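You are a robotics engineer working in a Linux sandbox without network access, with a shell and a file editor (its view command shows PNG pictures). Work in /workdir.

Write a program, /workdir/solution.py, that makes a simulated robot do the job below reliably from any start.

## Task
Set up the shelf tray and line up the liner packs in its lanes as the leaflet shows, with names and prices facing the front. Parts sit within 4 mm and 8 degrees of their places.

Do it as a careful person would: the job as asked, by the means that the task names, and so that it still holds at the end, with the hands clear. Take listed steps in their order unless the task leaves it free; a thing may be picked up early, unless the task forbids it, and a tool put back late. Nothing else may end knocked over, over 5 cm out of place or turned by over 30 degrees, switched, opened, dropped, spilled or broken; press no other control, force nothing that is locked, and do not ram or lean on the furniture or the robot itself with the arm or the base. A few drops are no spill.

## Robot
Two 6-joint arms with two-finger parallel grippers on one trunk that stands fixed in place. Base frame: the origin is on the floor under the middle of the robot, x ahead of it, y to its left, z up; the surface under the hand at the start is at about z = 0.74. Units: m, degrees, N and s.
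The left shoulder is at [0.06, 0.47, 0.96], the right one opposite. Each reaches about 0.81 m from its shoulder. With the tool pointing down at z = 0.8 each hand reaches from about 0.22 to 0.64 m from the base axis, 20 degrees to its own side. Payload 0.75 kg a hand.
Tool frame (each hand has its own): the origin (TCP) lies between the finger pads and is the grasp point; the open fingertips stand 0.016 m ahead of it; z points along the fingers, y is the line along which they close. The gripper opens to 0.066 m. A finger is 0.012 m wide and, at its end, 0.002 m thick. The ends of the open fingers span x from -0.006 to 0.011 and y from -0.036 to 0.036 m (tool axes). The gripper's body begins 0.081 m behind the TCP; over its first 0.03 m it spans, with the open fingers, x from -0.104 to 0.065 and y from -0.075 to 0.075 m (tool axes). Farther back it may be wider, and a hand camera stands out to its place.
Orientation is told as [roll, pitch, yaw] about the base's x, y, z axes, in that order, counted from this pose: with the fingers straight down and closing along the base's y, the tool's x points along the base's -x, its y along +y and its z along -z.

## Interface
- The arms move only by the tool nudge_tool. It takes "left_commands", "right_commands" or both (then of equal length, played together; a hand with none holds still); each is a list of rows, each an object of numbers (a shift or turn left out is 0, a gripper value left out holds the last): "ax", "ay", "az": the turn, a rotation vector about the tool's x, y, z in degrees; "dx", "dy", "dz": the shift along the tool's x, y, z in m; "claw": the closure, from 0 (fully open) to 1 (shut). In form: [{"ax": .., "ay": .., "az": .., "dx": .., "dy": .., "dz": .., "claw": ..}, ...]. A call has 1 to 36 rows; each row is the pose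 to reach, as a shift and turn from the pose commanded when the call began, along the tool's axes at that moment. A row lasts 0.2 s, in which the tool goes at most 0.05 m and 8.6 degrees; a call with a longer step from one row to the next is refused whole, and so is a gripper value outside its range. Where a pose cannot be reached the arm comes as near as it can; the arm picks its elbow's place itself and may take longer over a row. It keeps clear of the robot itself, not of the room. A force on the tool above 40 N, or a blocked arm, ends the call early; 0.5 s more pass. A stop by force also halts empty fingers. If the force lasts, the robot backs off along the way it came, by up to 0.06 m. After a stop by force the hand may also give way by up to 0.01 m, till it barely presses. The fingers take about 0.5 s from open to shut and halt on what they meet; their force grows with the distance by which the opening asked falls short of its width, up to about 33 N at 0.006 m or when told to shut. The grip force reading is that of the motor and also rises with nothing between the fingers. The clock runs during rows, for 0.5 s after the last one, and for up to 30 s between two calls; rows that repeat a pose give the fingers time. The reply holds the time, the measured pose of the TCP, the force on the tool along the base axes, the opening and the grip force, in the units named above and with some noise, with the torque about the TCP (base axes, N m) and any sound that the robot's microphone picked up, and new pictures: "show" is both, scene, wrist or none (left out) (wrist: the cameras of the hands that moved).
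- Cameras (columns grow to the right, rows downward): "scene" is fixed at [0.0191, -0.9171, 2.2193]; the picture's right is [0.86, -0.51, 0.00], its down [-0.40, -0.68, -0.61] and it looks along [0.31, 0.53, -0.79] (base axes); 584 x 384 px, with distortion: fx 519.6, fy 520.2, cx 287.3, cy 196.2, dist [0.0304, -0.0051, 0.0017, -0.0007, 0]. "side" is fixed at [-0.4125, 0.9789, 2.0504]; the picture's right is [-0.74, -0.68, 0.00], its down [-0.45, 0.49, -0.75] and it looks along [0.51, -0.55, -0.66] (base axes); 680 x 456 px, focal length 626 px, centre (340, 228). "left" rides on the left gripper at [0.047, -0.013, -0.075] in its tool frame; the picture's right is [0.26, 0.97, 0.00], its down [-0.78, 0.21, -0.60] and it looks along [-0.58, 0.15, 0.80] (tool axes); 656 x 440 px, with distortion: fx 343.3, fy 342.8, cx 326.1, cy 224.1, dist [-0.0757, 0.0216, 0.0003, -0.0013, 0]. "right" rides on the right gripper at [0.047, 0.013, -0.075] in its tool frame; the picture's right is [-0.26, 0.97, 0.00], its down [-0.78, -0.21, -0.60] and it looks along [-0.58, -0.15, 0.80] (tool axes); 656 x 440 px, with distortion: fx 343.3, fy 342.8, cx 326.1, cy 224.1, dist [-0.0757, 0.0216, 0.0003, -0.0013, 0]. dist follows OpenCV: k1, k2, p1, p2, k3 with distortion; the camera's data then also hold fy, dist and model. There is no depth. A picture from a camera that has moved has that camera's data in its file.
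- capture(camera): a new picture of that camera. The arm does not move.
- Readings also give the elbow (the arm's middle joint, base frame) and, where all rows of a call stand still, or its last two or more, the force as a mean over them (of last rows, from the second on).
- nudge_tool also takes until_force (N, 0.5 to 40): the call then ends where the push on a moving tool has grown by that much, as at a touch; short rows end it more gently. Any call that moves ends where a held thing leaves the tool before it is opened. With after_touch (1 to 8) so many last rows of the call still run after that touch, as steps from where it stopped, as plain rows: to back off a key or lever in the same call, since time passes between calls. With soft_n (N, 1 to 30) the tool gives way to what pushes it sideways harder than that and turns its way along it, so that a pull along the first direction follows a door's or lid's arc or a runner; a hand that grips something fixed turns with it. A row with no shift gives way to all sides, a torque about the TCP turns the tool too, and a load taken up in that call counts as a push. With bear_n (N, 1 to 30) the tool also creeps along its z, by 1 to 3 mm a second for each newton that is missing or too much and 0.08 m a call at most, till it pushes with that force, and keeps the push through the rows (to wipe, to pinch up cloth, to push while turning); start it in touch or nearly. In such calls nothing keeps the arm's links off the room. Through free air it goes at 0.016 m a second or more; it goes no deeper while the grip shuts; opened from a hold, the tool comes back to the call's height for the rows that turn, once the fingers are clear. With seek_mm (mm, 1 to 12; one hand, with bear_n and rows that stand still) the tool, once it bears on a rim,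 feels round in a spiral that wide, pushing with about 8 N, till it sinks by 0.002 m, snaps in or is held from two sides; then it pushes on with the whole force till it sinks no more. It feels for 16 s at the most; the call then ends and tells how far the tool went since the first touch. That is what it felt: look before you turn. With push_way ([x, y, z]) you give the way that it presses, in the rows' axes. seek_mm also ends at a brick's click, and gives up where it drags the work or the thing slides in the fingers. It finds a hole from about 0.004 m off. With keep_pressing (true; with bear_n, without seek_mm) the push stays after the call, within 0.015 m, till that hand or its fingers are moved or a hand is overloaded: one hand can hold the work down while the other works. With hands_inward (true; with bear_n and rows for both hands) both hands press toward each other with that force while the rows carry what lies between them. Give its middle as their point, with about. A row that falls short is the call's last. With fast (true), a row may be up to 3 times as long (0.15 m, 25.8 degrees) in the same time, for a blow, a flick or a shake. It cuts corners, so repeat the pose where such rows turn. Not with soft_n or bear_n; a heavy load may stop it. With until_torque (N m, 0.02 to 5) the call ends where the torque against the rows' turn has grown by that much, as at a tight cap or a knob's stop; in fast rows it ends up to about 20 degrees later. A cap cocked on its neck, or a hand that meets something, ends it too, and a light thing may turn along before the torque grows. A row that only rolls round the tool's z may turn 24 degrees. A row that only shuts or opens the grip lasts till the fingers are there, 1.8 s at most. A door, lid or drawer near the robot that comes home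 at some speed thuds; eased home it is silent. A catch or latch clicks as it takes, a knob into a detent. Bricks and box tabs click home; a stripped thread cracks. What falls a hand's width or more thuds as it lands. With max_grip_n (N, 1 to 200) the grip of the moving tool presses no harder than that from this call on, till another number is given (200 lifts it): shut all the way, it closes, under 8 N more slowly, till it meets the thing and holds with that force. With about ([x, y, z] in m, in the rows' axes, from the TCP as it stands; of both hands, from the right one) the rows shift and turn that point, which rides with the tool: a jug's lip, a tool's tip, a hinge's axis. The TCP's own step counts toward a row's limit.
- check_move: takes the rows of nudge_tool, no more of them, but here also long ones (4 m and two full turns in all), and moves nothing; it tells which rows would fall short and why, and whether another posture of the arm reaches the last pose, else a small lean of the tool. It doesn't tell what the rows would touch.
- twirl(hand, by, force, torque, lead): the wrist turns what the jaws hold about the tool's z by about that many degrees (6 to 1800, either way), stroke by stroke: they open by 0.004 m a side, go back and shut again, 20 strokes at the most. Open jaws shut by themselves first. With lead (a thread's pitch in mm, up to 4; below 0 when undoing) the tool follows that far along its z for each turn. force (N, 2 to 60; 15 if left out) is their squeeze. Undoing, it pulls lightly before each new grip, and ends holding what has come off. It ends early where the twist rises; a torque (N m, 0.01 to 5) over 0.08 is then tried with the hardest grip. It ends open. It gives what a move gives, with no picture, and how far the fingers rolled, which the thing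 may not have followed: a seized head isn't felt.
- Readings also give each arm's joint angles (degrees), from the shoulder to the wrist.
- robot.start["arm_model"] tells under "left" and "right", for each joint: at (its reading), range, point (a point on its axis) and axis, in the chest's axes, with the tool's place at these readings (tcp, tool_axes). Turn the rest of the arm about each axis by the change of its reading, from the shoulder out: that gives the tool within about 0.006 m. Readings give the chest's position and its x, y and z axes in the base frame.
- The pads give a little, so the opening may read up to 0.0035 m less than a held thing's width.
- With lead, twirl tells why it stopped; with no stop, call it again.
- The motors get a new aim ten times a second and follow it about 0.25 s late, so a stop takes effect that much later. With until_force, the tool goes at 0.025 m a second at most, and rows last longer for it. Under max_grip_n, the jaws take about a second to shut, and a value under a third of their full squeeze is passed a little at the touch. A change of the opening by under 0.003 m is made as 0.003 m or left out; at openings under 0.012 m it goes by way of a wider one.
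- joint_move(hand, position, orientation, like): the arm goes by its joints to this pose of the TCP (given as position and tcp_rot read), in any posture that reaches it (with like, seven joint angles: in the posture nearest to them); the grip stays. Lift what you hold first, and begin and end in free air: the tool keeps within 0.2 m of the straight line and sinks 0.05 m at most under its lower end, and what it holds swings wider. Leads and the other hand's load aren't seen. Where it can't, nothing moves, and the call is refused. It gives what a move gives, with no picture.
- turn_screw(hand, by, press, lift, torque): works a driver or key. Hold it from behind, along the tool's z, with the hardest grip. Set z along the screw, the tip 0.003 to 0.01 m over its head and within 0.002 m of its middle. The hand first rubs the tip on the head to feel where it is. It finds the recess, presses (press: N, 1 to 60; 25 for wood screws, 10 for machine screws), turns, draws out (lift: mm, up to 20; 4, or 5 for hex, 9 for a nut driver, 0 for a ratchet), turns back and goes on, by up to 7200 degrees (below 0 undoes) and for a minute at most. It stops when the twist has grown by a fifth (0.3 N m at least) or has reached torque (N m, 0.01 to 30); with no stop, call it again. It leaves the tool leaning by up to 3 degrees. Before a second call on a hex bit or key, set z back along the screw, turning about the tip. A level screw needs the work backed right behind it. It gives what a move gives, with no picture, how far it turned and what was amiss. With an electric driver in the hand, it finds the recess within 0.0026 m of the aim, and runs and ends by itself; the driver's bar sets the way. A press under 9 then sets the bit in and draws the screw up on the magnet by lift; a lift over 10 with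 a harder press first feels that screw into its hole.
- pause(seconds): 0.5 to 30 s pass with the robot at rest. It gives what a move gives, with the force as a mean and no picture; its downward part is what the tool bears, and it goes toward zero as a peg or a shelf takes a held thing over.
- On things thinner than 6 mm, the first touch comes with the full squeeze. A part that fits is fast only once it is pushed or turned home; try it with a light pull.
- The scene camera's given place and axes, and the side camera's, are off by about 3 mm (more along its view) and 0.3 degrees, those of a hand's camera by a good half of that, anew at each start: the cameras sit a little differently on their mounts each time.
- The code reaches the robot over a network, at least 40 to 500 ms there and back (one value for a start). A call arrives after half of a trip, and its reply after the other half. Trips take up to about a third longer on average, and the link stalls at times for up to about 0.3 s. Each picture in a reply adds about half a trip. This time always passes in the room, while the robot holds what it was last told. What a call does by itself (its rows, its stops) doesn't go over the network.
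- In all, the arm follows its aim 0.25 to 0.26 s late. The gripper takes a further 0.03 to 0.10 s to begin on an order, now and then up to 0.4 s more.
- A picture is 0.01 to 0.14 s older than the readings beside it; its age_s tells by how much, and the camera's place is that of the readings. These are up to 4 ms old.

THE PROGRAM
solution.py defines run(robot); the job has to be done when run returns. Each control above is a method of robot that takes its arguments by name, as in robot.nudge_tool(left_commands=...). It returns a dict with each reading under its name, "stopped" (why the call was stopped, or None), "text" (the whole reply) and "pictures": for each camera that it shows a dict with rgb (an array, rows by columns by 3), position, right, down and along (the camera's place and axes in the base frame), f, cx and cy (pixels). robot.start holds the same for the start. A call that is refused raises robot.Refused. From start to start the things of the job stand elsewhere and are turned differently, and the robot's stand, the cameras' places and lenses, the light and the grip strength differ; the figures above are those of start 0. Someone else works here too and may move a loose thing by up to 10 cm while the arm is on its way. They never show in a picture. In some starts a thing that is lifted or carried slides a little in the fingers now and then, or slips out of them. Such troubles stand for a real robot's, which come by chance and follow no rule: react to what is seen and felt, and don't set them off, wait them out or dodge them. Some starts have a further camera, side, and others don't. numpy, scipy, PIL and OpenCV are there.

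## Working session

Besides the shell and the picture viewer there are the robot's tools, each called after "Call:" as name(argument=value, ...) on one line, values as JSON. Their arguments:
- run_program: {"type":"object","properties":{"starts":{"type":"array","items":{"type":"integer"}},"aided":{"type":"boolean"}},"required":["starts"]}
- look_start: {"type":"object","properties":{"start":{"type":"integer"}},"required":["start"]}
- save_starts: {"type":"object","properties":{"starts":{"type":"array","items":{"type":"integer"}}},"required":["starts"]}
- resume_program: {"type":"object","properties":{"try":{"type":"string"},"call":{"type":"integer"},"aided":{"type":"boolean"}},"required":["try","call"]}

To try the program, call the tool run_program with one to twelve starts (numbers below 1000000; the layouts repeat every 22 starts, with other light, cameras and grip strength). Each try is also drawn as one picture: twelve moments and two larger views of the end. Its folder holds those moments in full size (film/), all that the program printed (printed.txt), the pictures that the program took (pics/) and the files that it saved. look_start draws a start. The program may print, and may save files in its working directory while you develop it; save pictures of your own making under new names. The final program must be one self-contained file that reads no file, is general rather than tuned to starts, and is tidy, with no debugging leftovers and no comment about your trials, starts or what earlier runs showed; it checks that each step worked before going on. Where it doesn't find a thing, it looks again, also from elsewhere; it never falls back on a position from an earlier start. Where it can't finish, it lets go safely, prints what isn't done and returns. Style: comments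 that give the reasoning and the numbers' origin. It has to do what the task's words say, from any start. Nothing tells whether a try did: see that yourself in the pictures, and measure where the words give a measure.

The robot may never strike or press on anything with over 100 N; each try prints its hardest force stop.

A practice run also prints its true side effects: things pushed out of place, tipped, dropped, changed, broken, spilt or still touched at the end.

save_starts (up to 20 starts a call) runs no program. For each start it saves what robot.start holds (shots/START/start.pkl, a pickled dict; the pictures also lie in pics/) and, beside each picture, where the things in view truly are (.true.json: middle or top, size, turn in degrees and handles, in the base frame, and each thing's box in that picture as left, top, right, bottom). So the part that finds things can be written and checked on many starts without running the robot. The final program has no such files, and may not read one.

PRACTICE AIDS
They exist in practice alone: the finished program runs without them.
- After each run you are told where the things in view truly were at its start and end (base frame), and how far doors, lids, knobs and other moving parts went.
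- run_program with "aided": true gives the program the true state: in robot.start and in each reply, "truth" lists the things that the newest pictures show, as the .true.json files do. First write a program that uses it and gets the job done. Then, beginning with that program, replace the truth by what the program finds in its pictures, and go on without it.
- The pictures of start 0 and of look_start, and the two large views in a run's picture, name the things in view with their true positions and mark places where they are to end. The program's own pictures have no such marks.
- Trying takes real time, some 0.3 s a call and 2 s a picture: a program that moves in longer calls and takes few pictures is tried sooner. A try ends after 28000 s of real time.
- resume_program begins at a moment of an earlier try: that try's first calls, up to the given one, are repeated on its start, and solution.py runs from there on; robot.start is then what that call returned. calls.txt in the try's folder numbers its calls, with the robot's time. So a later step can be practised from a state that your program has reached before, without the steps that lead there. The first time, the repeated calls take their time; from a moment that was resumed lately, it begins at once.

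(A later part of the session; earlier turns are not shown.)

```bash
cd /workdir && sed -n 278,522p src/g_job.py
```

```text
        if part.is_pack and part.rest():
            return match_pack(view, part, scene, 10 * MM, 0.3, anew=False)
        if part.is_pack:
            return fit_print(view, part, scene, ON_MAT) > 0
        return any(Fit(view, [part], scene, part, prior).good for prior in ((ON_FLOOR, ON_RAIL) if in_tray else (IN_STAND,)))

    def measure_held(self, view, scene, plate):
        """A held plate can slide along the fingers and swing about the line between them."""
        for k in range(4):
            x, y, z = apply(inv(pose(plate.T[:3, :3], TIP - 4 * MM * Z)), plate.T[:3, 3])
            lever = np.eye(6)
            lever[:3, 3:] = [[0, z, -y], [-z, 0, x], [y, -x, 0]]
            fits = (Fit(view, [plate], scene, plate, lever @ spread((slide, 1.2, slide), (1.2, swing, 0.5)) @ lever.T)
                    for slide, swing in ((2, 2), (6, 10)))
            fit = next((fit for fit in fits if fit.good), None)
            if fit is None or np.linalg.norm(fit.moved[:3]) < 2 * MM:       # else the prior may have held it back
                break
        return k > 0 or fit is not None

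    def views_of(self, arm, part, keep_off=()):
        """Pictures of a part from up to three viewpoints that suit it; with the tray, if it is in or over that."""
        heights = (1,) if part.is_pack else (0.3, 1)
        marks = box((-0.5, -0.4, -0.2, 0, 0.2, 0.4, 0.5), (-0.4, 0.4), heights) * (part.length, part.thickness, part.height) / MM
        points, distance, eyes = apply(part.world(), marks), 0.18 + part.length / 3, []
        if self.base_under(part.world()) is self.tray:
            points, distance = np.r_[points, self.tray_points()], max(distance + 0.03, 0.26)

        def dislike(sights):
            # Packs from above; plates obliquely, so that both face and line show; tickets from their printed side.
            across = sights @ part.world()[:3, 1]
            across = across if part.kind.endswith("ticket") else np.abs(across)
            if part.is_pack:
                return (25 if part.rest() else 4) * (1 + sights[:, 2])
            return 16 * (across - 0.45) ** 2 + 4 * (sights[:, 2] + 0.75) ** 2

        for _ in range(3):
            view = self.look(arm, points, distance, dislike, avoid=eyes, keep_off=keep_off)
            eyes.append(view.eye())
            yield view

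    def check(self, arm, part, views=()):
        """Measures a part in these views or in new ones. A part that is in none of them is forgotten.

        A part in the tray is measured against the tray in the same picture, so that the arm's errors drop out.
        """
        seen = False
        for view in itertools.chain(views, self.views_of(arm, part)):
            sure = part.parent is not self.tray or self.see_tray(view, arm)
            if (sure or not seen) and self.measure(view, arm, part):
                seen = True
                if sure:
                    break
        if not seen:
            self.forget(part)
        return seen

    def missing(self):
        return [kind for kind in KINDS if sum(p.kind == kind for p in self.parts) < sum(p.kind == kind for p in self.places)]

    def survey(self):
        """Looks over the mat and the table round it until all parts are known; first where one went missing."""
        beside = [(x, y * side) for x, y in ((10, 250), (60, 320), (-70, 300), (60, 200)) for side in (1, -1)]
        around = [(x, y) for x in (-200, -50, 100) for y in (-440, -300, -150, 0, 150, 300, 440)]
        spots = [apply(self.mat.world(), np.array([x, y, 35]) * MM) for x, y in beside + around]
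        if self.lost_at is not None:
            spots = [self.lost_at] * 2 + sorted(spots, key=lambda s: np.linalg.norm(s - self.lost_at))
        # Things on the table match a pack's face by up to 0.4 and a pack's bare end by as little, so the first
        # round for packs takes only what is sure.
        for packs, least in ((True, 0.45), (True, 0.33), (False, None)):
            eyes = []
            for k, spot in enumerate(spots):
                wanted = [kind for kind in self.missing() if kind.endswith("pack") == packs]
                if not wanted:
                    break
                arm = self.arms[bool(spot[1] < 0)]
                # Packs show best from above; plates obliquely, from the outside and from the robot's side in turn.
                way = -Z if packs else turn(Z, -arm.side * (55, 80, 15)[k // 2 % 3]) @ turn(Y, 56) @ X
                view = self.look(arm, spot + box((-110, 0, 110), (-70, 0, 70), (0,)), 0.25 if packs else 0.3,
                                 lambda sights: 25 * (1 - sights @ way), avoid=eyes)
                eyes.append(view.eye())
                found = self.new_packs(arm, view, spot, wanted, least) if packs else find_plates(view, self.scene(arm), wanted)
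                for part in found:
                    part.put(part.T, self.tray if self.base_under(part.T) is self.tray else None)
                    self.parts.append(part)
        self.searched = True

    def new_packs(self, arm, view, spot, wanted, least):
        """The packs in a view that aren't known yet. One that went missing may have fallen over."""
        found = [pack for pack in find_packs(view, self.things()[:2])
                 if all(np.linalg.norm((p.middle() - pack.middle())[:2]) > 0.04 for p in self.parts if p.is_pack)]
        if self.lost_at is None:
            return found
        hints = (Part(kind, shift(*spot)) for kind in wanted)
        hints = found or [pack for pack in hints if match_pack(view, pack, self.things(), 0.12, 0.27)][:1]
        packs = []
        for pack in hints:      # only a look from right above tells which face is up
            view = self.look(arm, pack.middle() + box((-45, 45), (-45, 45), (25,)), 0.17, lambda s: 25 * (1 + s[:, 2]))
            scene = self.things() + packs
            if match_pack(view, pack, scene, 0.02, least) or pack in found and fit_print(view, pack, scene, ON_MAT, 0.9):
                packs.append(pack)
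        return packs

    # ------------------------------------------------------------ planning

    def blockers(self, hand, part, T, room=-2 * MM):
        """What is in the way of a hand round a part at T. The fingertips need this room, or may brush a neighbour."""
        found = [thing for thing in self.things(but=part) if clearance(hand[:2], [thing], 2 * MM) <= room
                 or clearance(hand[2:4], [thing], 4 * MM) < 4 * MM or clearance(hand[4:], [thing], 6 * MM) < 6 * MM]
        return found + [part] * int(clearance(hand[4:], [Frame(T, None, part.shape)], 6 * MM) < 6 * MM)

    def hand_at(self, arm, part, T, G):
        """The hand round a part at T, with the least opening that will do; one that leans opens wide."""
        return arm.hand(T @ G, OPEN if abs((T @ G)[2, 1]) > 0.2 else part.span(G) + 3 * MM)

    def effort(self, arm, tools):
        """The cost of working at these tool poses, with the lift from there. An upright hand is best."""
        tilt = np.arccos(np.clip(-tools[..., 2, 2], -1, 1)) / DEG
        grazing = np.maximum(-tools[..., 2, 0], 0)      # with its side of the hand down, the camera sees little
        cost = arm.strain(tools) + arm.strain(shift(z=LIFT) @ tools) + (tilt / 50) ** 2 + 1.5 * grazing
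        return np.where(tilt < 66, cost, np.inf)

    def free(self, part, poses, room, keep_off=()):
        """Those of the poses in which a part would have that much room round it."""
        others = [p for p in self.parts if p is not part] + list(keep_off)
        return [T for T in poses if clearance([Frame(T, None, part.shape)], others) > room]

    def spots(self, pack, rests=(0,), keep_off=()):
        """Free places for a pack on the left of the mat, where no stands are."""
        grid = itertools.product(range(-120, 61, 45), range(165, 391, 45), range(0, 360, 90), rests)
        poses = [pack.resting(self.mat.world() @ flat(x * MM, y * MM, 0, yaw), rest) for x, y, yaw, rest in grid]
        return self.free(pack, poses, 14 * MM, keep_off)

    def route(self, part, place, movable):
        """Plans a part's way to its place, with the stops where it may be set down to be taken anew."""
        if part.rest():     # a fallen pack is first stood up on the mat, if need be by way of an end
            return self.plan(part, self.spots(part), self.spots(part, {4, 5, part.rest()}), movable)
        if part.is_pack:
            lanes = [self.tray.T @ flat(-70 * MM, y * MM, FLOOR * MM, -90) for y in (LANE / 2, -LANE / 2)]
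            stops = self.free(part, lanes, 5 * MM) + self.spots(part)
        else:
            slots = [T for p in self.places if p is not place and KINDS[p.kind][0] == KINDS[part.kind][0] for T in p.poses()]
            stops = self.free(part, slots, 1 * MM)
        return self.plan(part, place.poses(place.entry), stops, movable)

    def plan(self, part, goals, stops, movable):
        """The first leg of the cheapest way to a goal, over at most two stops: (cost, arm, grip, destination).

        Movable packs may be in the hand's way at the start, at the cost of setting them aside.
        """
        G, cost = grips(part)
        poses = [part.world()] + goals + stops
        effort = np.array([[self.effort(arm, T @ G) + cost / 2 for arm in self.arms] for T in poses])
        checked = set()
        while True:
            # The cost of going on from each pose with no further leg, with one and with two.
            onward = [np.r_[np.inf, np.zeros(len(goals)), np.full(len(stops), np.inf)]]
            for _ in range(2):
                by_grip = (effort + onward[-1][:, None, None]).min(0)
                onward.append(np.minimum(onward[-1], np.r_[np.inf, (effort[1:] + by_grip).min((1, 2)) + STOP]))
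            legs, a = [], 0
            while not 0 < a <= len(goals):
                total = effort[a] + effort + onward.pop()[:, None, None]
                b, i, k = np.unravel_index(total.argmin(), total.shape)
                if total[b, i, k] == np.inf:
                    return np.inf, None, None, None
                legs.append((total[b, i, k], a, b, i, k))
                a = b
            # Room for the hand takes long to check, so that is only done along the best way, till one holds.
            new = {(p, k) for _, a, b, _, k in legs for p in (a, b)} - checked
            if not new:
                total, _, b, i, k = legs[0]
                return total, self.arms[i], G[k], poses[b]
            checked |= new
            for p, k in new:
                found = self.blockers(self.hand_at(self.arms[0], part, poses[p], G[k]), part, poses[p])
                effort[p, :, k] += sum(ASIDE if p == 0 and thing in movable else np.inf for thing in found)

    def next_leg(self, place):
        """The next move toward filling a place: (part, arm, grip, destination). A pack in the way goes first."""
        loose = [p for p in self.parts if p not in [other.part for other in self.places]]
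        choice = [place.part] if place.part else [p for p in loose if p.kind == place.kind]
        if not choice:
            self.survey()
            raise Stuck(f"no {place.kind} is to be seen")
        movable = [p for p in loose if p.is_pack]
        while True:
            part, (cost, arm, G, goal) = min(((p, self.route(p, place, movable)) for p in choice), key=lambda o: o[1][0])
            if cost == np.inf:
                raise Stuck(f"the {place.kind} is out of reach")
            hand = self.hand_at(arm, part, part.world(), G)
            found = self.blockers(hand, part, part.world())
            if not found:
                place.part = part
                return part, arm, G, goal
            for pack in found:
                cost, arm, G, goal = self.plan(pack, self.spots(pack, {pack.rest()}, hand), [], [])
                if cost < np.inf:
                    return pack, arm, G, goal
            movable = [p for p in movable if p not in found]

    # ------------------------------------------------------------ moving the tray

    def drag_tray(self, goal, handles, squeeze):
        """Slides the tray to a pose with the hand at one of these tool poses (tray frame), watched by the other."""
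        start = self.tray.T
        cost = np.array([self.effort(arm, start @ handles) + self.effort(arm, goal @ handles) for arm in self.arms])
        for i, k in zip(*np.unravel_index(np.argsort(cost, None), cost.shape)):
            arm, G = self.arms[i], handles[k]
            if cost[i, k] == np.inf:
                raise Stuck("the tray is out of reach")
            if clearance(arm.hand(start @ G, 0.03)[2:], self.things(), 4 * MM) >= 4 * MM:
                break
        self.park(arm.other)
        arm.open(24 * MM if squeeze else OPEN)
        self.travel(arm, arm.joints(shift(z=LIFT) @ start @ G))
        swept = arm.limbs(arm.joints(start @ G)) + arm.limbs(arm.joints(goal @ G))
        self.check_tray(arm.other, swept)
        beside = self.tray.T @ shift(0 if squeeze else -8 * MM) @ G
        arm.settle(shift(z=0.02) @ beside, TIP[None], 1 * MM)
        if arm.settle(beside, TIP[None], 1.5 * MM, pace=8 * MM):
            if squeeze:
                arm.shut(FIRM)
            # The pushing hand can't take back an overshoot, so it covers ever less of what is left, with a look between.
            for short in (0, 0) if squeeze else (0.06, 0.025, 0.01, 0.004, 0.0015) + (0.0005,) * 8:
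                if np.linalg.norm(difference(self.tray.T, goal)[:2]) > short + (4 * MM if squeeze else 0.5 * MM):
                    if not self.drag(arm, goal @ shift(-short), G):
                        break
                    self.check_tray(arm.other, swept, again=True)
                    G = inv(self.tray.T) @ arm.tool.T
                    G[2, 3] = handles[k][2, 3]
            # Take the strain out of the arm before letting go.
            arm.drag = np.zeros(6)
            arm.send([arm.q - play(arm.side, arm.q)[0]] * 2)
        if squeeze:
            arm.open(24 * MM)
        else:
            arm.line(shift(-5 * MM) @ arm.tool.T)
        arm.line(shift(z=LIFT) @ arm.tool.T)
        self.check_tray(arm.other, swept, again=True)

    def drag(self, arm, goal, G):
        """Leads the tray with the tool at G in it. Its friction holds the soft joints back, which is made up for."""
        start, way = self.tray.T, difference(self.tray.T, goal)
        legs = int(np.linalg.norm(way[:3]) / 0.025) + 1
        for share in np.arange(1, legs + 1) / legs:
```

```bash
cd /workdir && cat src/f_arm.py
```

```text
# ---------------------------------------------------------------- the arms

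# The arms' build, as in robot.start["arm_model"]. Joint angles (degrees) are counted alike for both arms.
SHOULDER = np.array([0.06, 0.47, 0.96])
UPPER, FORE, HAND, BEND = 0.30594, 0.3, 0.1997, 11.31
FLANGE = np.array([[0.0, 0, 1], [0, 1, 0], [-1, 0, 0]])
# Inside the joints' ranges. An elbow straighter than 39 degrees turns the joints' friction into a force reading
# near the 40 N stop, and a wrist straighter than 18 is close to its singular pose.
LOW = np.array([-120, -70, 39, -110, 18, -165])
HIGH = np.array([120, 66, 140, 110, 118, 165])
SLACK = np.array([8, 4, 8, 8, 7, 8])    # how far a move that was planned inside these limits may still pass them
LIFT = 85 * MM          # carries a part's underside over the tallest one, the 70 mm back plate
# Spread of what the readings don't know: joint zeros (degrees), the shoulder's place (m) and lean (degrees),
# sag of joints 2 to 5 (degrees per N m), lengths of upper arm and forearm, and the fingers' place (m).
UNKNOWN = np.r_[[2.5] * 6, [7 * MM] * 3, [0.3] * 2, [0.3] * 4, [1.5 * MM] * 5]
RANDOM = np.random.default_rng(0)


class Stuck(Exception):
    """A step that can't be done."""


def chain(side, q, stretch=(0, 0)):
    """The poses of upper arm, forearm and tool; the links run along their x."""
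    upper = pose(turn(Z, q[0]) @ turn(Y, q[1] + BEND - 90), SHOULDER * (1, side, 1))
    fore = upper @ pose(turn(Y, q[2] - BEND), (UPPER + stretch[0]) * X)
    wrist = pose(turn(X, q[3]) @ turn(Y, q[4]) @ turn(X, q[5]) @ FLANGE, (FORE + stretch[1]) * X)
    return upper, fore, fore @ wrist @ shift(z=HAND)


def solve(side, T):
    """Joint angles for one tool pose or an array of them; out of reach, the elbow comes out straight."""
    x, y, z = (T[..., :3, k] for k in range(3))
    w = T[..., :3, 3] - HAND * z - SHOULDER * (1, side, 1)
    swing, d = np.arctan2(w[..., 1], w[..., 0]), np.linalg.norm(w, axis=-1)
    bend = np.arccos(np.clip((d * d - UPPER ** 2 - FORE ** 2) / (2 * UPPER * FORE), -1, 1))
    lean = np.arccos(w[..., 2] / d) - np.arctan2(FORE * np.sin(bend), UPPER + FORE * np.cos(bend))
    ahead = np.stack([np.sin(lean + bend) * np.cos(swing), np.sin(lean + bend) * np.sin(swing), np.cos(lean + bend)], -1)
    across = np.stack([-np.sin(swing), np.cos(swing), 0 * swing], -1)
    q = [swing, lean - BEND * DEG, bend + BEND * DEG,
         np.arctan2((across * z).sum(-1), (np.cross(across, ahead) * z).sum(-1)),
         np.arccos(np.clip((ahead * z).sum(-1), -1, 1)), np.arctan2((ahead * y).sum(-1), -(ahead * x).sum(-1))]
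    return np.stack(q, -1) / DEG


def levers(side, q):
    """How far out the elbow, the wrist and the tool's direction bear on joints 2 to 5 under gravity."""
    upper, fore, tool = chain(side, q)
    axes = np.array([upper[:3, 1], upper[:3, 1], fore[:3, 0], fore[:3, :3] @ turn(X, q[3])[:, 1]])
    return axes @ np.cross(Z, [UPPER * upper[:3, 0], FORE * fore[:3, 0], tool[:3, 2]]).T


def true_pose(side, q, errors):
    zero, place, lean, sag, stretch, tip = np.split(errors, [6, 9, 11, 15, 17])
    # Torque (N m) from about 1 kg each of upper arm, forearm and hand.
    torque = (levers(side, q) * [(24, 14, 0.8), (0, 14, 0.8), (0, 0, 0.8), (0, 0, 0.8)]).sum(1)
    shoulder = shift(*SHOULDER * (1, side, 1))
    stand = shoulder @ pose(turn(np.r_[lean, 0], 1), place) @ inv(shoulder)
    return stand @ chain(side, q + zero + np.r_[0, sag * torque, 0], stretch)[2] @ shift(*tip)


def play(side, q):
    """Where each joint comes to rest from its command: the middle, and how far it trails that either way.

    Gravity sets the middle and friction the trail, which grows with the shoulder's load (fitted to slow sweeps).
    """
    arms = levers(side, q)
    load = arms[0] @ (1, 0.75, 0.07) - 0.4
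    return (np.array([0, 1.33 + 3.2 * load, 0.45, 0.5 * arms[2, 2], -0.08 + 0.6 * arms[3, 2], 0]),
            np.array([0.16, 1.15 + 1.9 * load, 0.43, 0.17, 0.28, 0.18]))


class Arm:
    """An arm that is steered by where its tool truly is."""

    def __init__(self, robot, name):
        self.robot, self.name, self.side = robot, name, 1 if name == "left" else -1
        self.errors, self.doubt = np.zeros(len(UNKNOWN)), np.diag(UNKNOWN ** 2)
        self.tool, self.mount = Frame(np.eye(4)), camera_mount(self.side)
        self.bias = np.zeros((2, 6))        # what play() misses of the middle and of the trail
        self.drag = np.zeros(6)             # how far a load holds the joints back
        self.slip = np.array([0, -0.8]) * MM    # how far the packs that it slides end from their aim; learnt as it goes
        self.other, self.claw, self.stop = None, 0.0, None
        self.whim = 0       # chance in the choice of poses, so that a step that failed is tried another way
        self.held, self.origin = None, None     # the part in the fingers, and where it stood
        self.read(robot.start)
        self.command, self.command_known = self.q, False
        self.lens = self.view(robot.start["pictures"][name])
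        # The place given with a picture is that of the readings, but for a fixed shift in the base frame.
        self.camera_shift = camera_pose(robot.start["pictures"][name])[:3, 3] - (chain(self.side, self.q)[2] @ self.mount)[:3, 3]

    def read(self, reply):
        for arm in filter(None, (self, self.other)):
            R = Rotation.from_euler("xyz", reply[arm.name + "_tcp_rot"], degrees=True).as_matrix() @ DOWN
            arm.gap = reply[arm.name + "_finger_gap"]
            arm.read_pose(pose(R, reply[arm.name + "_position"]))

    def read_pose(self, T):
        self.q = solve(self.side, T)
        self.tool.T = self.pose_at(self.q)

    def pose_at(self, q):
        return true_pose(self.side, q, self.errors)

    def joints(self, T):
        """The joint readings at which the tool truly has this pose."""
        wanted = solve(self.side, T)
        q = wanted - self.errors[:6]
        for _ in range(3):
            q = q + (wanted - solve(self.side, self.pose_at(q)) + 180) % 360 - 180
        return q

    def strain(self, T):
        """A cost for each of an array of tool poses: low with room to spare, infinite beyond the limits."""
        q = solve(self.side, shift(*-self.errors[6:9]) @ T) - self.errors[:6]
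        room = np.minimum(q - LOW, HIGH - q)
        cost = 2 * (np.maximum(1 - room / (10, 6, 14, 20, 15, 25), 0) ** 2).sum(-1)
        # The wrist keeps off the trunk, and the hand's body off the robot's stand (check_move: x 0.175, z 0.86).
        wrist = T[..., :3, 3] - HAND * T[..., :3, 2]
        x, _, z = np.moveaxis(T[..., :3, :3] @ box((-115, 65), (-75, 75), (-125, -81)).T + T[..., :3, 3:], -2, 0)
        clear = (np.hypot(wrist[..., 0], wrist[..., 1]) > 0.22) & ((x > 0.185) | (z > 0.885)).all(-1)
        return np.where((room.min(-1) > 0) & clear, cost + self.whim * RANDOM.random(cost.shape), np.inf)

    def hand(self, T=None, gap=None):
        """The hand as things, now or at another pose: both fingertips, both knuckles, the body."""
        tool, gap = Frame(self.tool.T if T is None else T), self.gap if gap is None else gap
        fingers = [Frame(shift(y=s * gap / 2), tool, FINGERS[s][k]) for k in (0, 1) for s in (-1, 1)]
        return fingers + [Frame(np.eye(4), tool, BODY)]

    def limbs(self, q=None):
        """The whole arm as things, with what it holds."""
        q = self.q if q is None else q
        T = self.pose_at(q)
        things = self.hand(T) + [Frame(link, None, LINK) for link in chain(self.side, q)[:2]]
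        return things + ([Frame(T @ self.held.T, None, self.held.shape)] if self.held else [])

    # ------------------------------------------------------------ seeing

    def picture(self):
        """A new picture. Its camera data update the pose, since the wrist creeps a little after a move."""
        picture = self.robot.capture(camera=self.name)["pictures"][self.name]
        self.read_pose(shift(*-self.camera_shift) @ camera_pose(picture) @ inv(camera_mount(self.side)))
        return picture

    def view(self, picture=None):
        view = View(picture or self.picture(), Frame(self.mount, Frame(self.tool.T)))
        view.hide(self.hand()[:4])
        return view

    def fit_mount(self, pictures):
        """Finds the camera's place on the hand from the open fingers, which stay sharp in the pictures' mean."""
        mean = dict(pictures[0], rgb=np.mean([p["rgb"] for p in pictures], 0))
        view, hand = View(mean, Frame(camera_mount(self.side))), self.hand(np.eye(4), OPEN)
        view.hide([Frame(finger.T, None, Shape([(finger.shape.corners[:8], "robot")])) for finger in hand[2:4]])
        backdrop = Frame(np.eye(4), None, Shape([(box((-3e3, 3e3), (-3e3, 3e3), (500, 510)), "mat")], 9.0))
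        good = Fit(view, hand[:2], hand[:2] + [backdrop], view.frame, spread(1.4, 0.12), least=0.5).good
        self.mount = view.frame.T
        return good

    def learn(self, picture, q, tray, scene):
        """Improves the estimate of the arm's errors from a picture of the tray (a Kalman filter's step)."""
        self.tool.T = T = self.pose_at(q)
        view = self.view(picture)
        G = np.array([difference(T, true_pose(self.side, q, self.errors + 1e-3 * e)) / (1e-3 * e.sum())
                      for e in np.diag(UNKNOWN)]).T
        prior = G @ self.doubt @ G.T + spread(0.2, 0.04)
        fit = Fit(view, [tray], scene, view.frame.parent, prior, least=0.7)
        good = fit.good and fit.count > 120
        if good:
            gain = self.doubt @ G.T @ np.linalg.inv(prior)
            change = gain @ fit.moved
            self.errors = self.errors + change
            # A twentieth of the change stays in doubt, as the step is only linear.
            self.doubt = self.doubt - gain @ (prior - fit.covariance) @ gain.T + np.diag((change / 20) ** 2)
        self.tool.T = self.pose_at(self.q)
        return good

    # ------------------------------------------------------------ moving

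    def jump(self, q):
        """Moves by joint_move, after which the commanded pose is known exactly. For free air only."""
        T = chain(self.side, q)[2]
        angles = Rotation.from_matrix(T[:3, :3] @ DOWN).as_euler("xyz", degrees=True)
        like = np.insert(q * (-self.side, 1, 1, -self.side, 1, -self.side), 2, 0)
        reply = self.robot.joint_move(hand=self.name, position=T[:3, 3].tolist(), orientation=angles.tolist(),
                                      like=like.tolist())
        self.read(reply)
        self.command, self.command_known = (self.q, False) if reply["stopped"] else (q, True)

    def send(self, commands, **options):
        """Plays joint commands as rows of nudge_tool. Returns whether all of them ran."""
        rows, at = [], self.command
        for command in commands:
            x = difference(chain(self.side, at)[2], chain(self.side, command)[2])
            n = int(max(np.linalg.norm(x[:3]) / 0.04, np.linalg.norm(x[3:]) / (7.5 * DEG))) + 1     # a row's limits
            rows += list(np.linspace(at, command, n + 1)[1:])
            at = command
        for first in range(0, len(rows), 36):
            start, part = chain(self.side, self.command)[2], rows[first:first + 36]
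            steps = [difference(start, chain(self.side, q)[2]) / (1, 1, 1, DEG, DEG, DEG) for q in part]
            plain = [dict(zip(("dx", "dy", "dz", "ax", "ay", "az"), x.tolist()), claw=self.claw) for x in steps]
            reply = self.robot.nudge_tool(**{self.name + "_commands": plain}, **options)
            self.read(reply)
            self.command, self.stop = part[-1], reply["stopped"]
            if self.stop:       # the next rows count from where the tool has come to rest
                self.command, self.command_known = self.q, False
                return False
            if any("out of reach" in key for key in reply):
                self.command, self.command_known = self.q - play(self.side, self.q)[0], False
                raise Stuck(f"the {self.name} arm falls short")
        return True

    def follow(self, path, learn=True):
        """Leads the joints through these readings, each commanded beyond its aim by the play of its direction."""
        moves = np.abs(path - self.q).max(0) > (0.05, 0.08, 0.1, 0.15, 0.15, 0.15)      # else not worth a move
        q, commands = self.q, []
        for aim in np.where(moves, path, self.q):
            way = np.sign(aim - q)
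            middle, trail = play(self.side, aim)
            middle = middle + self.drag + self.bias[0]
            lag = middle - way * (trail + self.bias[1])
            commands += [aim - lag] if commands else [q - lag, aim - lag]       # takes up the play before moving
            q = aim
        # The last row puts each command in the middle of its play, where the joint neither creeps nor is jogged.
        if not self.send(commands + commands[-1:] * 2 + [q - middle]):
            return False
        if learn:       # slowly, since most of a single miss is chance
            self.bias += 0.07 * np.clip(self.q - q, -0.4, 0.4) * [np.abs(way), -way]
        return True

    def line(self, T, pace=15 * MM, learn=True):
        """Moves the tool straight to a pose, by pace a row."""
        start, x = self.tool.T, difference(self.tool.T, T)
        n = int(max(np.linalg.norm(x[:3]) / pace, np.linalg.norm(x[3:]) / (5 * DEG))) + 1
        path = np.array([self.joints(start @ step(x * (k + 1) / n)) for k in range(n)])
        if (np.minimum(path - LOW, HIGH - path) < np.minimum(np.minimum(self.q - LOW, HIGH - self.q) - 1, -SLACK)).any():
            raise Stuck(f"the {self.name} arm doesn't reach")
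        return self.follow(path, learn)

    def miss(self, T, points):
        """How far points that ride with the tool (tool axes) are from where they would be with the tool at T."""
        return apply(self.tool.T, points) - apply(T, points)

    def settle(self, T, points, within, pace=15 * MM):
        """Moves to a pose in free air and corrects until the points are within that distance, seen from above."""
        for _ in range(5):
            self.line(T, pace)
            miss = self.miss(T, points)
            blocked = self.stop or miss[:, 2].max() > 9 * MM       # free moves end up to 6 mm high
            if blocked or (np.linalg.norm(miss[:, :2], axis=1).max() < within and np.abs(miss[:, 2]).max() < 2 * within):
                break
        return not self.stop and np.linalg.norm(miss, axis=1).max() < 4 * within

    def rise(self):
        """Lifts the fingertips, and what they hold, straight up until they are over all parts."""
        for _ in range(4):      # friction in the joints can stop a move
            lowest = min(apply(thing.world(), thing.shape.corners)[:, 2].min()
                         for thing in filter(None, self.hand()[:2] + [self.held]))
            if lowest > MAT_TOP + LIFT - 10 * MM:
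                return
            self.line(shift(z=MAT_TOP + LIFT - lowest) @ self.tool.T)
        raise Stuck(f"the {self.name} hand doesn't come up")

    def grips(self, span):
        """Whether the opening fits a part of that size: a 3 mm plate reads 1.9 mm, and empty fingers 0."""
        return max(span - 9 * MM, 0.8 * MM) < self.gap < span + 5.5 * MM

    def open(self, gap):
        self.claw = float(np.clip(1 - gap / OPEN, 0, 1))
        self.send([self.command] * 2)

    def shut(self, force):
        self.claw = 1.0
        self.send([self.command] * 4, max_grip_n=force)
```

```bash
cd /workdir && cat runs/027_start9/printed.txt | cut -c1-220 | tail -n +150; cat dev/harness.py
```

```text
[653]     check l [ 0.1 -1.  -0.6 -0.1 -0.  -0.2]
[653] DONE rose pack [ 0.1 -1.  -0.6 -0.1 -0.  -0.2] TRUE [ 0.8 -0.4  1. ] yaw -90.0 tilt 0
[657]     fit back plate BAD 0.53 n=30 moved [-0.6  1.   0.1 -1.2  0.  -0.1] sd [1.6 1.3 0.5 1.2 0.2 0.3]
[657]     check l [-3.7  1.9  2.2 -5.3 -5.9  0.3]
[659]     check l [ 0.4 -1.5 -0.4 -0.  -0.  -0.1]
[661]     check l [-1.6 -1.5 -0.6 -0.  -0.  -0.3]
[663]     check l [ 0.5 -0.5 -0.4  0.  -0.  -1. ]
[665]     check l [ 0.2 -0.9 -0.3  0.  -0.1  0.1]
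[668]     check l [ 2.1  0.5 -0.5  0.  -0.   0.1]
[670]     check l [-1.6 -1.4 -0.4 -0.  -0.1  0.3]
[672]     check l [-1.2  0.2 -0.5  0.  -0.1  0.2]
[674]     check l [ 0.5 -1.  -0.6  0.  -0.1 -0.5]
[674] INSPECT back plate False [-3.7  1.9  2.2 -5.3 -5.9  0.3] TRUE [-1.  -0.9  0.5] yaw 90.0 tilt 0
[674] INSPECT divider True [ 0.6  0.3  0.4  1.5 -0.1  0.2] TRUE [ 0.  -0.4  0.5] yaw -90.0 tilt 0
[674] INSPECT divider True [ 0.7 -0.3  0.4 -2.   0.   0.1] TRUE [1.  0.  0.5] yaw -90.0 tilt 0
[674] INSPECT divider True [ 0.7 -3.  -0.6  3.2  0.1  0. ] TRUE [ 1.  -0.6  0.5] yaw -90.0 tilt 5
[674] INSPECT plain pack True [ 0.4 -1.5 -0.4 -0.  -0.  -0.1] TRUE [ 0.2 -2.   1. ] yaw -89.0 tilt 0
[674] INSPECT plain pack True [-1.6 -1.5 -0.6 -0.  -0.  -0.3] TRUE [-1.8 -1.8  1. ] yaw -89.0 tilt 0
[674] INSPECT plain pack True [ 0.5 -0.5 -0.4  0.  -0.  -1. ] TRUE [ 1.2 -0.6  1. ] yaw -90.0 tilt 0
[674] INSPECT plain pack True [ 0.2 -0.9 -0.3  0.  -0.1  0.1] TRUE [ 1.2 -1.4  1. ] yaw -89.0 tilt 0
[674] INSPECT rose pack True [ 2.1  0.5 -0.5  0.  -0.   0.1] TRUE [ 0.8 -0.   1. ] yaw -89.0 tilt 0
[674] INSPECT rose pack True [-1.6 -1.4 -0.4 -0.  -0.1  0.3] TRUE [-2.2 -0.8  1. ] yaw -89.0 tilt 0
[674] INSPECT rose pack True [-1.2  0.2 -0.5  0.  -0.1  0.2] TRUE [-0.2  0.4  1. ] yaw -90.0 tilt 0
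[674] INSPECT rose pack True [ 0.5 -1.  -0.6  0.  -0.1 -0.5] TRUE [ 0.8 -0.4  1. ] yaw -90.0 tilt 0
calls 674 time 1650.9 cpu 19


# ================================================================ dev harness
import pickle, time, os, glob, traceback
np.set_printoptions(precision=1, suppress=True, linewidth=200)
def mmdeg(x): return np.r_[np.asarray(x)[:3]/MM,np.asarray(x)[3:]/DEG]
class EndOfLog(BaseException): pass
class Logged:
    """Wraps the robot: replays the first calls from a log, records the rest."""
    def __init__(s, robot, replay=None, n=0):
        s.robot=robot; s.log=[]; s.old=[]; s.Refused=robot.Refused if robot else type('Refused',(Exception,),{})
        if replay:
            d=pickle.load(open(f'/workdir/runs/{replay}/log.pkl','rb')); s.start=s.thaw(d[0][2]); s.old=d[1:n+1]; s.log=[d[0]]
        else:
            s.start=robot.start; s.log=[('start',{},s.freeze(robot.start))]
        s.last=s.start
    def freeze(s,r):
        return dict(r,text=r.get('text','')[-700:] if r.get('stopped') or 'sound' in r.get('text','') else '',pictures={k:dict(p,rgb=cv2.imencode('.png',np.asarray(p['rgb']))[1]) for k,p in r.get('pictures',{}).items()})
    def thaw(s,r): return dict(r,pictures={k:dict(p,rgb=cv2.imdecode(p['rgb'],1)) for k,p in r['pictures'].items()})
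    def __getattr__(s,name):
        def call(**kw):
            k=len(s.log)-1
            if k<len(s.old):
                n0,kw0,r=s.old[k]
                if n0!=name or set(kw0)!=set(kw) or any(len(kw0[a])!=len(kw[a]) for a in kw if a.endswith('commands')): print('REPLAY DIVERGES at',k+1,n0,name); raise EndOfLog
                s.log.append(s.old[k]); r=s.thaw(r); s.last=dict(s.last,**r); return r
            if s.robot is None: raise EndOfLog
            r=getattr(s.robot,name)(**kw); s.log.append((name,kw,s.freeze(r))); s.last=dict(s.last,**r)
            if r.get('stopped'): print(f'  !! call {k+1} stopped:',r['stopped'])
            for line in r['text'].split('\n'):
                if 'sound' in line or 'short' in line or 'reach' in line: print(f'  !! call {k+1}:',line[:200])
            return r
        return call
DEV=dict(robot=None,quiet=0,draw=None)
def main(r): real_run(r)
real_run=globals().get('run')
def ncall(): return len(DEV['robot'].log)-1
def say(*a):
    if ncall()>=DEV['quiet']: print(f'[{ncall()}]',*a,flush=True)
def brief(a):
    if isinstance(a,Arm): return a.name[0].upper()
    if isinstance(a,(Part,Place)): return a.kind+str(np.r_[a.world()[:3,3]/MM,yaw_of(a.world())].round().astype(int).tolist()).replace(' ','')
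    return None
def spy(cls,name,after=None,before=None):
    f=getattr(cls,name)
    def g(self,*a,**k):
        if before: before(self,*a,**k)
        r=f(self,*a,**k)
        if after: after(r,self,*a,**k)
        return r
    setattr(cls,name,g)
def truth_of(part):
    c=apply(part.world(),part.height/2*Z); T=[t for t in DEV['robot'].last.get('truth',[]) if part.kind.split()[-1] in t['name']]
    if not T: return ''
    t=min(T,key=lambda t:np.linalg.norm(t['centre']-c)); return f"true-est {(t['centre']-c)/MM} yaw {t['yaw']} tilt {t['tilt']}"
def fit_done(r,self,view,things,scene,frame,prior,least=.6):
    what=things[0].kind if isinstance(things[0],Part) else 'tray' if len(things)==1 else 'fingers'
    say(f'    fit {what} {"ok" if self.good else "BAD"} {self.share:.2f} n={self.count} moved',mmdeg(self.moved),'sd',mmdeg(np.sqrt(np.diag(self.covariance)))) if DEV.get('fits') or (not self.good and DEV.get('bad')) else None
    if DEV['draw'] and ncall()>=DEV['quiet']: DEV['draw'](view,self,what)
spy(Fit,'__init__',fit_done)
spy(Job,'locate_tray',lambda r,s: say('tray at',s.tray.T[:2,3]/MM,yaw_of(s.tray.T)))
spy(Job,'calibrate',lambda r,s,a: say('calibrated',a.name,a.errors[:6],a.errors[6:9]/MM,'mount',mmdeg(difference(camera_mount(a.side),a.mount))))
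spy(Job,'survey',lambda r,s,*a,**k: say('survey ->',len(s.parts),'missing',s.missing()))
spy(Job,'drag_tray',lambda r,s,goal,*a,**k: say('tray off goal by',mmdeg(difference(goal,s.tray.T))))
spy(Job,'measure',lambda r,s,v,arm,p: say('   measure',arm.name[0],r,brief(p),'held' if p.parent in[a.tool for a in s.arms] else '',truth_of(p)) if DEV.get('more') or not r else None)
def grip_text(G): return f'tip {apply(G,TIP)/MM} tilt {np.degrees(np.arctan2(G[0,2],-G[2,2])):.0f} lean {np.degrees(np.arcsin(G[2,1])):.0f} cam {G[2,0]:.1f}'
spy(Job,'grasp',before=lambda s,arm,p,G: say('grasp',brief(arm),brief(p),grip_text(G)),after=lambda r,s,arm,p,G: say('  picked',r,'gap',round(arm.gap/MM,1)) if DEV.get('more') or not r else None)
spy(Job,'put',before=lambda s,arm,p,g: say(' put at',(inv(s.tray.T)@g)[:3,3]/MM,grip_text(inv(p.T))))
spy(Job,'release',lambda r,s,arm,p,T: say('  released',brief(p),truth_of(p) if p in s.parts else 'LOST'))
def fill_done(r,s,pl):
    if ncall()>DEV.get('fill0',0): say('DONE',pl.kind,mmdeg(pl.offset(pl.part)),truth_rel(pl),'t',DEV['robot'].last['time'])
spy(Job,'fill',fill_done,lambda s,pl: DEV.update(fill0=ncall()))
spy(Arm,'line',lambda r,s,T,*a,**k: say('      line',s.name[0],'z %.0f'%((apply(T,TIP)[2]-MAT_TOP)/MM),'miss',s.miss(T,TIP)/MM,rotvec(s.tool.T[:3,:3]@T[:3,:3].T)/DEG,'F',DEV['robot'].last[s.name+'_force']) if DEV.get('lines') else None)
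def dev_run(robot,main,replay=None,n=0,**opts):
    DEV.update(opts); DEV['robot']=r=Logged(robot,replay,n); DEV['quiet']=opts.get('quiet',n); t0=time.process_time()
    try: main(r)
    except EndOfLog: print('end of log')
    except Exception: traceback.print_exc(file=__import__('sys').stdout)
    finally:
        print('calls',ncall(),'time',r.last['time'],'cpu',round(time.process_time()-t0))
        if robot: pickle.dump(r.log,open('log.pkl','wb')); pickle.dump(DEV.get('meas',[]),open('meas.pkl','wb'))
def save_cal(job): pickle.dump([(a.errors,a.doubt,a.mount) for a in job.arms]+[job.home],open('cal.pkl','wb'))
def save_fit(view,fit,what):
    im=(255*(np.clip(view.rgb[...,::-1],0,255)/255.)**0.7).astype('uint8').copy(); o=fit.outline
    T=fit.frame.T; fit.frame.T=fit.start@step(fit.moved)
    if len(o.thing):
        m=o.misfit() if hasattr(o,'edge') and len(o.edge)==len(o.thing) else None
        for i,p in enumerate(view.project(o.points())):
            c=(0,255,255) if m is None else ((0,255,0) if abs(m[i])<1.2 and o.clarity[i]>0.3 else (0,0,255))
            cv2.circle(im,tuple(np.round(p*16).astype(int)),14,c,-1,cv2.LINE_AA,4)
    fit.frame.T=T; cv2.putText(im,f'{what} {fit.share:.2f} {fit.count}',(5,40),0,.7,(0,255,255),2)
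    DEV['nfit']=DEV.get('nfit',0)+1; os.makedirs('fits',exist_ok=True); cv2.imwrite(f'fits/{ncall():04d}_{DEV["nfit"]:03d}_{what.replace(" ","")}.jpg',im)
ARM_STATE='slip errors doubt mount bias drag claw command command_known q gap'.split()
def checkpoint(job):
    if any(a.held for a in job.arms): return
    d=dict(arms=[{k:getattr(a,k) for k in ARM_STATE} for a in job.arms],tray=job.tray.T,mat=job.mat.world(),home=job.home,
           parts=[(p.kind,p.world(),p.parent is job.tray,p.shape is SHAPES[p.kind,True]) for p in job.parts],
           places=[job.parts.index(p.part) if p.part else None for p in job.places])
    os.makedirs('states',exist_ok=True); pickle.dump(d,open(f'states/{ncall()}.pkl','wb'))
def restore(r,run,n):
    """The job as it stood after call n of a try."""
    job=Job(r); d=pickle.load(open(f'/workdir/runs/{run}/states/{n}.pkl','rb'))
    r.log=pickle.load(open(f'/workdir/runs/{run}/log.pkl','rb'))[:n+1]
    for a,s in zip(job.arms,d['arms']): a.__dict__.update(s); a.tool.T=a.pose_at(a.q)
    job.tray.T,job.home=d['tray'],d['home']; job.mat.put(d['mat']); job.searched=True
    for kind,T,inside,standing in d['parts']:
        p=Part(kind,T,standing); p.put(T,job.tray if inside else None); job.parts.append(p)
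    for p,k in zip(job.places,d['places']): p.part=None if k is None else job.parts[k]
    return job
spy(Job,'prepare',lambda r,s: save_cal(s))
def inspected(r,s,places):
    for pl in places:
        if pl.part: say('INSPECT',pl.kind,pl.filled(),mmdeg(pl.offset(pl.part)),truth_rel(pl))
spy(Job,'inspect',inspected)
spy(Job,'free_hands',before=lambda s: say('FREE HANDS after',repr(__import__('sys').exc_info()[1])))
spy(Job,'forget',before=lambda s,p: say('FORGET',brief(p),'held' if p in[a.held for a in s.arms] else ''))
def truth_rel(pl):
    # the true offset of the nearest thing of that kind from the place, in the tray's frame, from the newest pictures
    seen={};tray=None
    for n,kw,r in DEV['robot'].log[::-1]:
        if not r.get('pictures') or not r.get('truth'): continue
        tray=tray or next((t for t in r['truth'] if 'tray' in t['name']),None)
        if not tray: continue
        T=flat(*tray['centre'][:2],MAT_TOP,tray['yaw']+90)@pl.T; c=apply(T,KINDS[pl.kind][2]*MM/2*Z)
        for t in r['truth']:
            if pl.kind.split()[-1] in t['name'] and np.linalg.norm(t['centre']-c)<.02: return f"TRUE {(T[:3,:3].T@(t['centre']-c))/MM} yaw {t['yaw']} tilt {t['tilt']}"
    return ''
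for _n in ('fill','pull_tray','push_tray','prepare','inspect'): spy(Job,_n,lambda r,s,*a: checkpoint(s))
def snapshot(job):
    tag=lambda p: 'tray' if p.parent is job.tray else None if p.parent is None else [a.tool for a in job.arms].index(p.parent)
    return dict(arms=[{k:getattr(a,k) for k in ('errors','mount','q','gap')} for a in job.arms],tray=job.tray.T,mat=job.mat.world(),home=job.home,
                parts=[(p.kind,p.T,tag(p),p.shape is SHAPES[p.kind,True]) for p in job.parts],places=[job.parts.index(p.part) if p.part in job.parts else None for p in job.places])
def m0(s,v,arm,p=None): DEV.setdefault('meas',[]).append(dict(call=ncall(),arm=s.arms.index(arm),part=s.parts.index(p) if p in s.parts else None,before=snapshot(s),by=__import__('sys')._getframe(2).f_code.co_name))
def m1(r,s,v,arm,p=None): DEV['meas'][-1].update(ok=bool(r),tray=s.tray.T,T=p.world() if p else None)
spy(Job,'measure',m1,m0); spy(Job,'see_tray',m1,m0)
```

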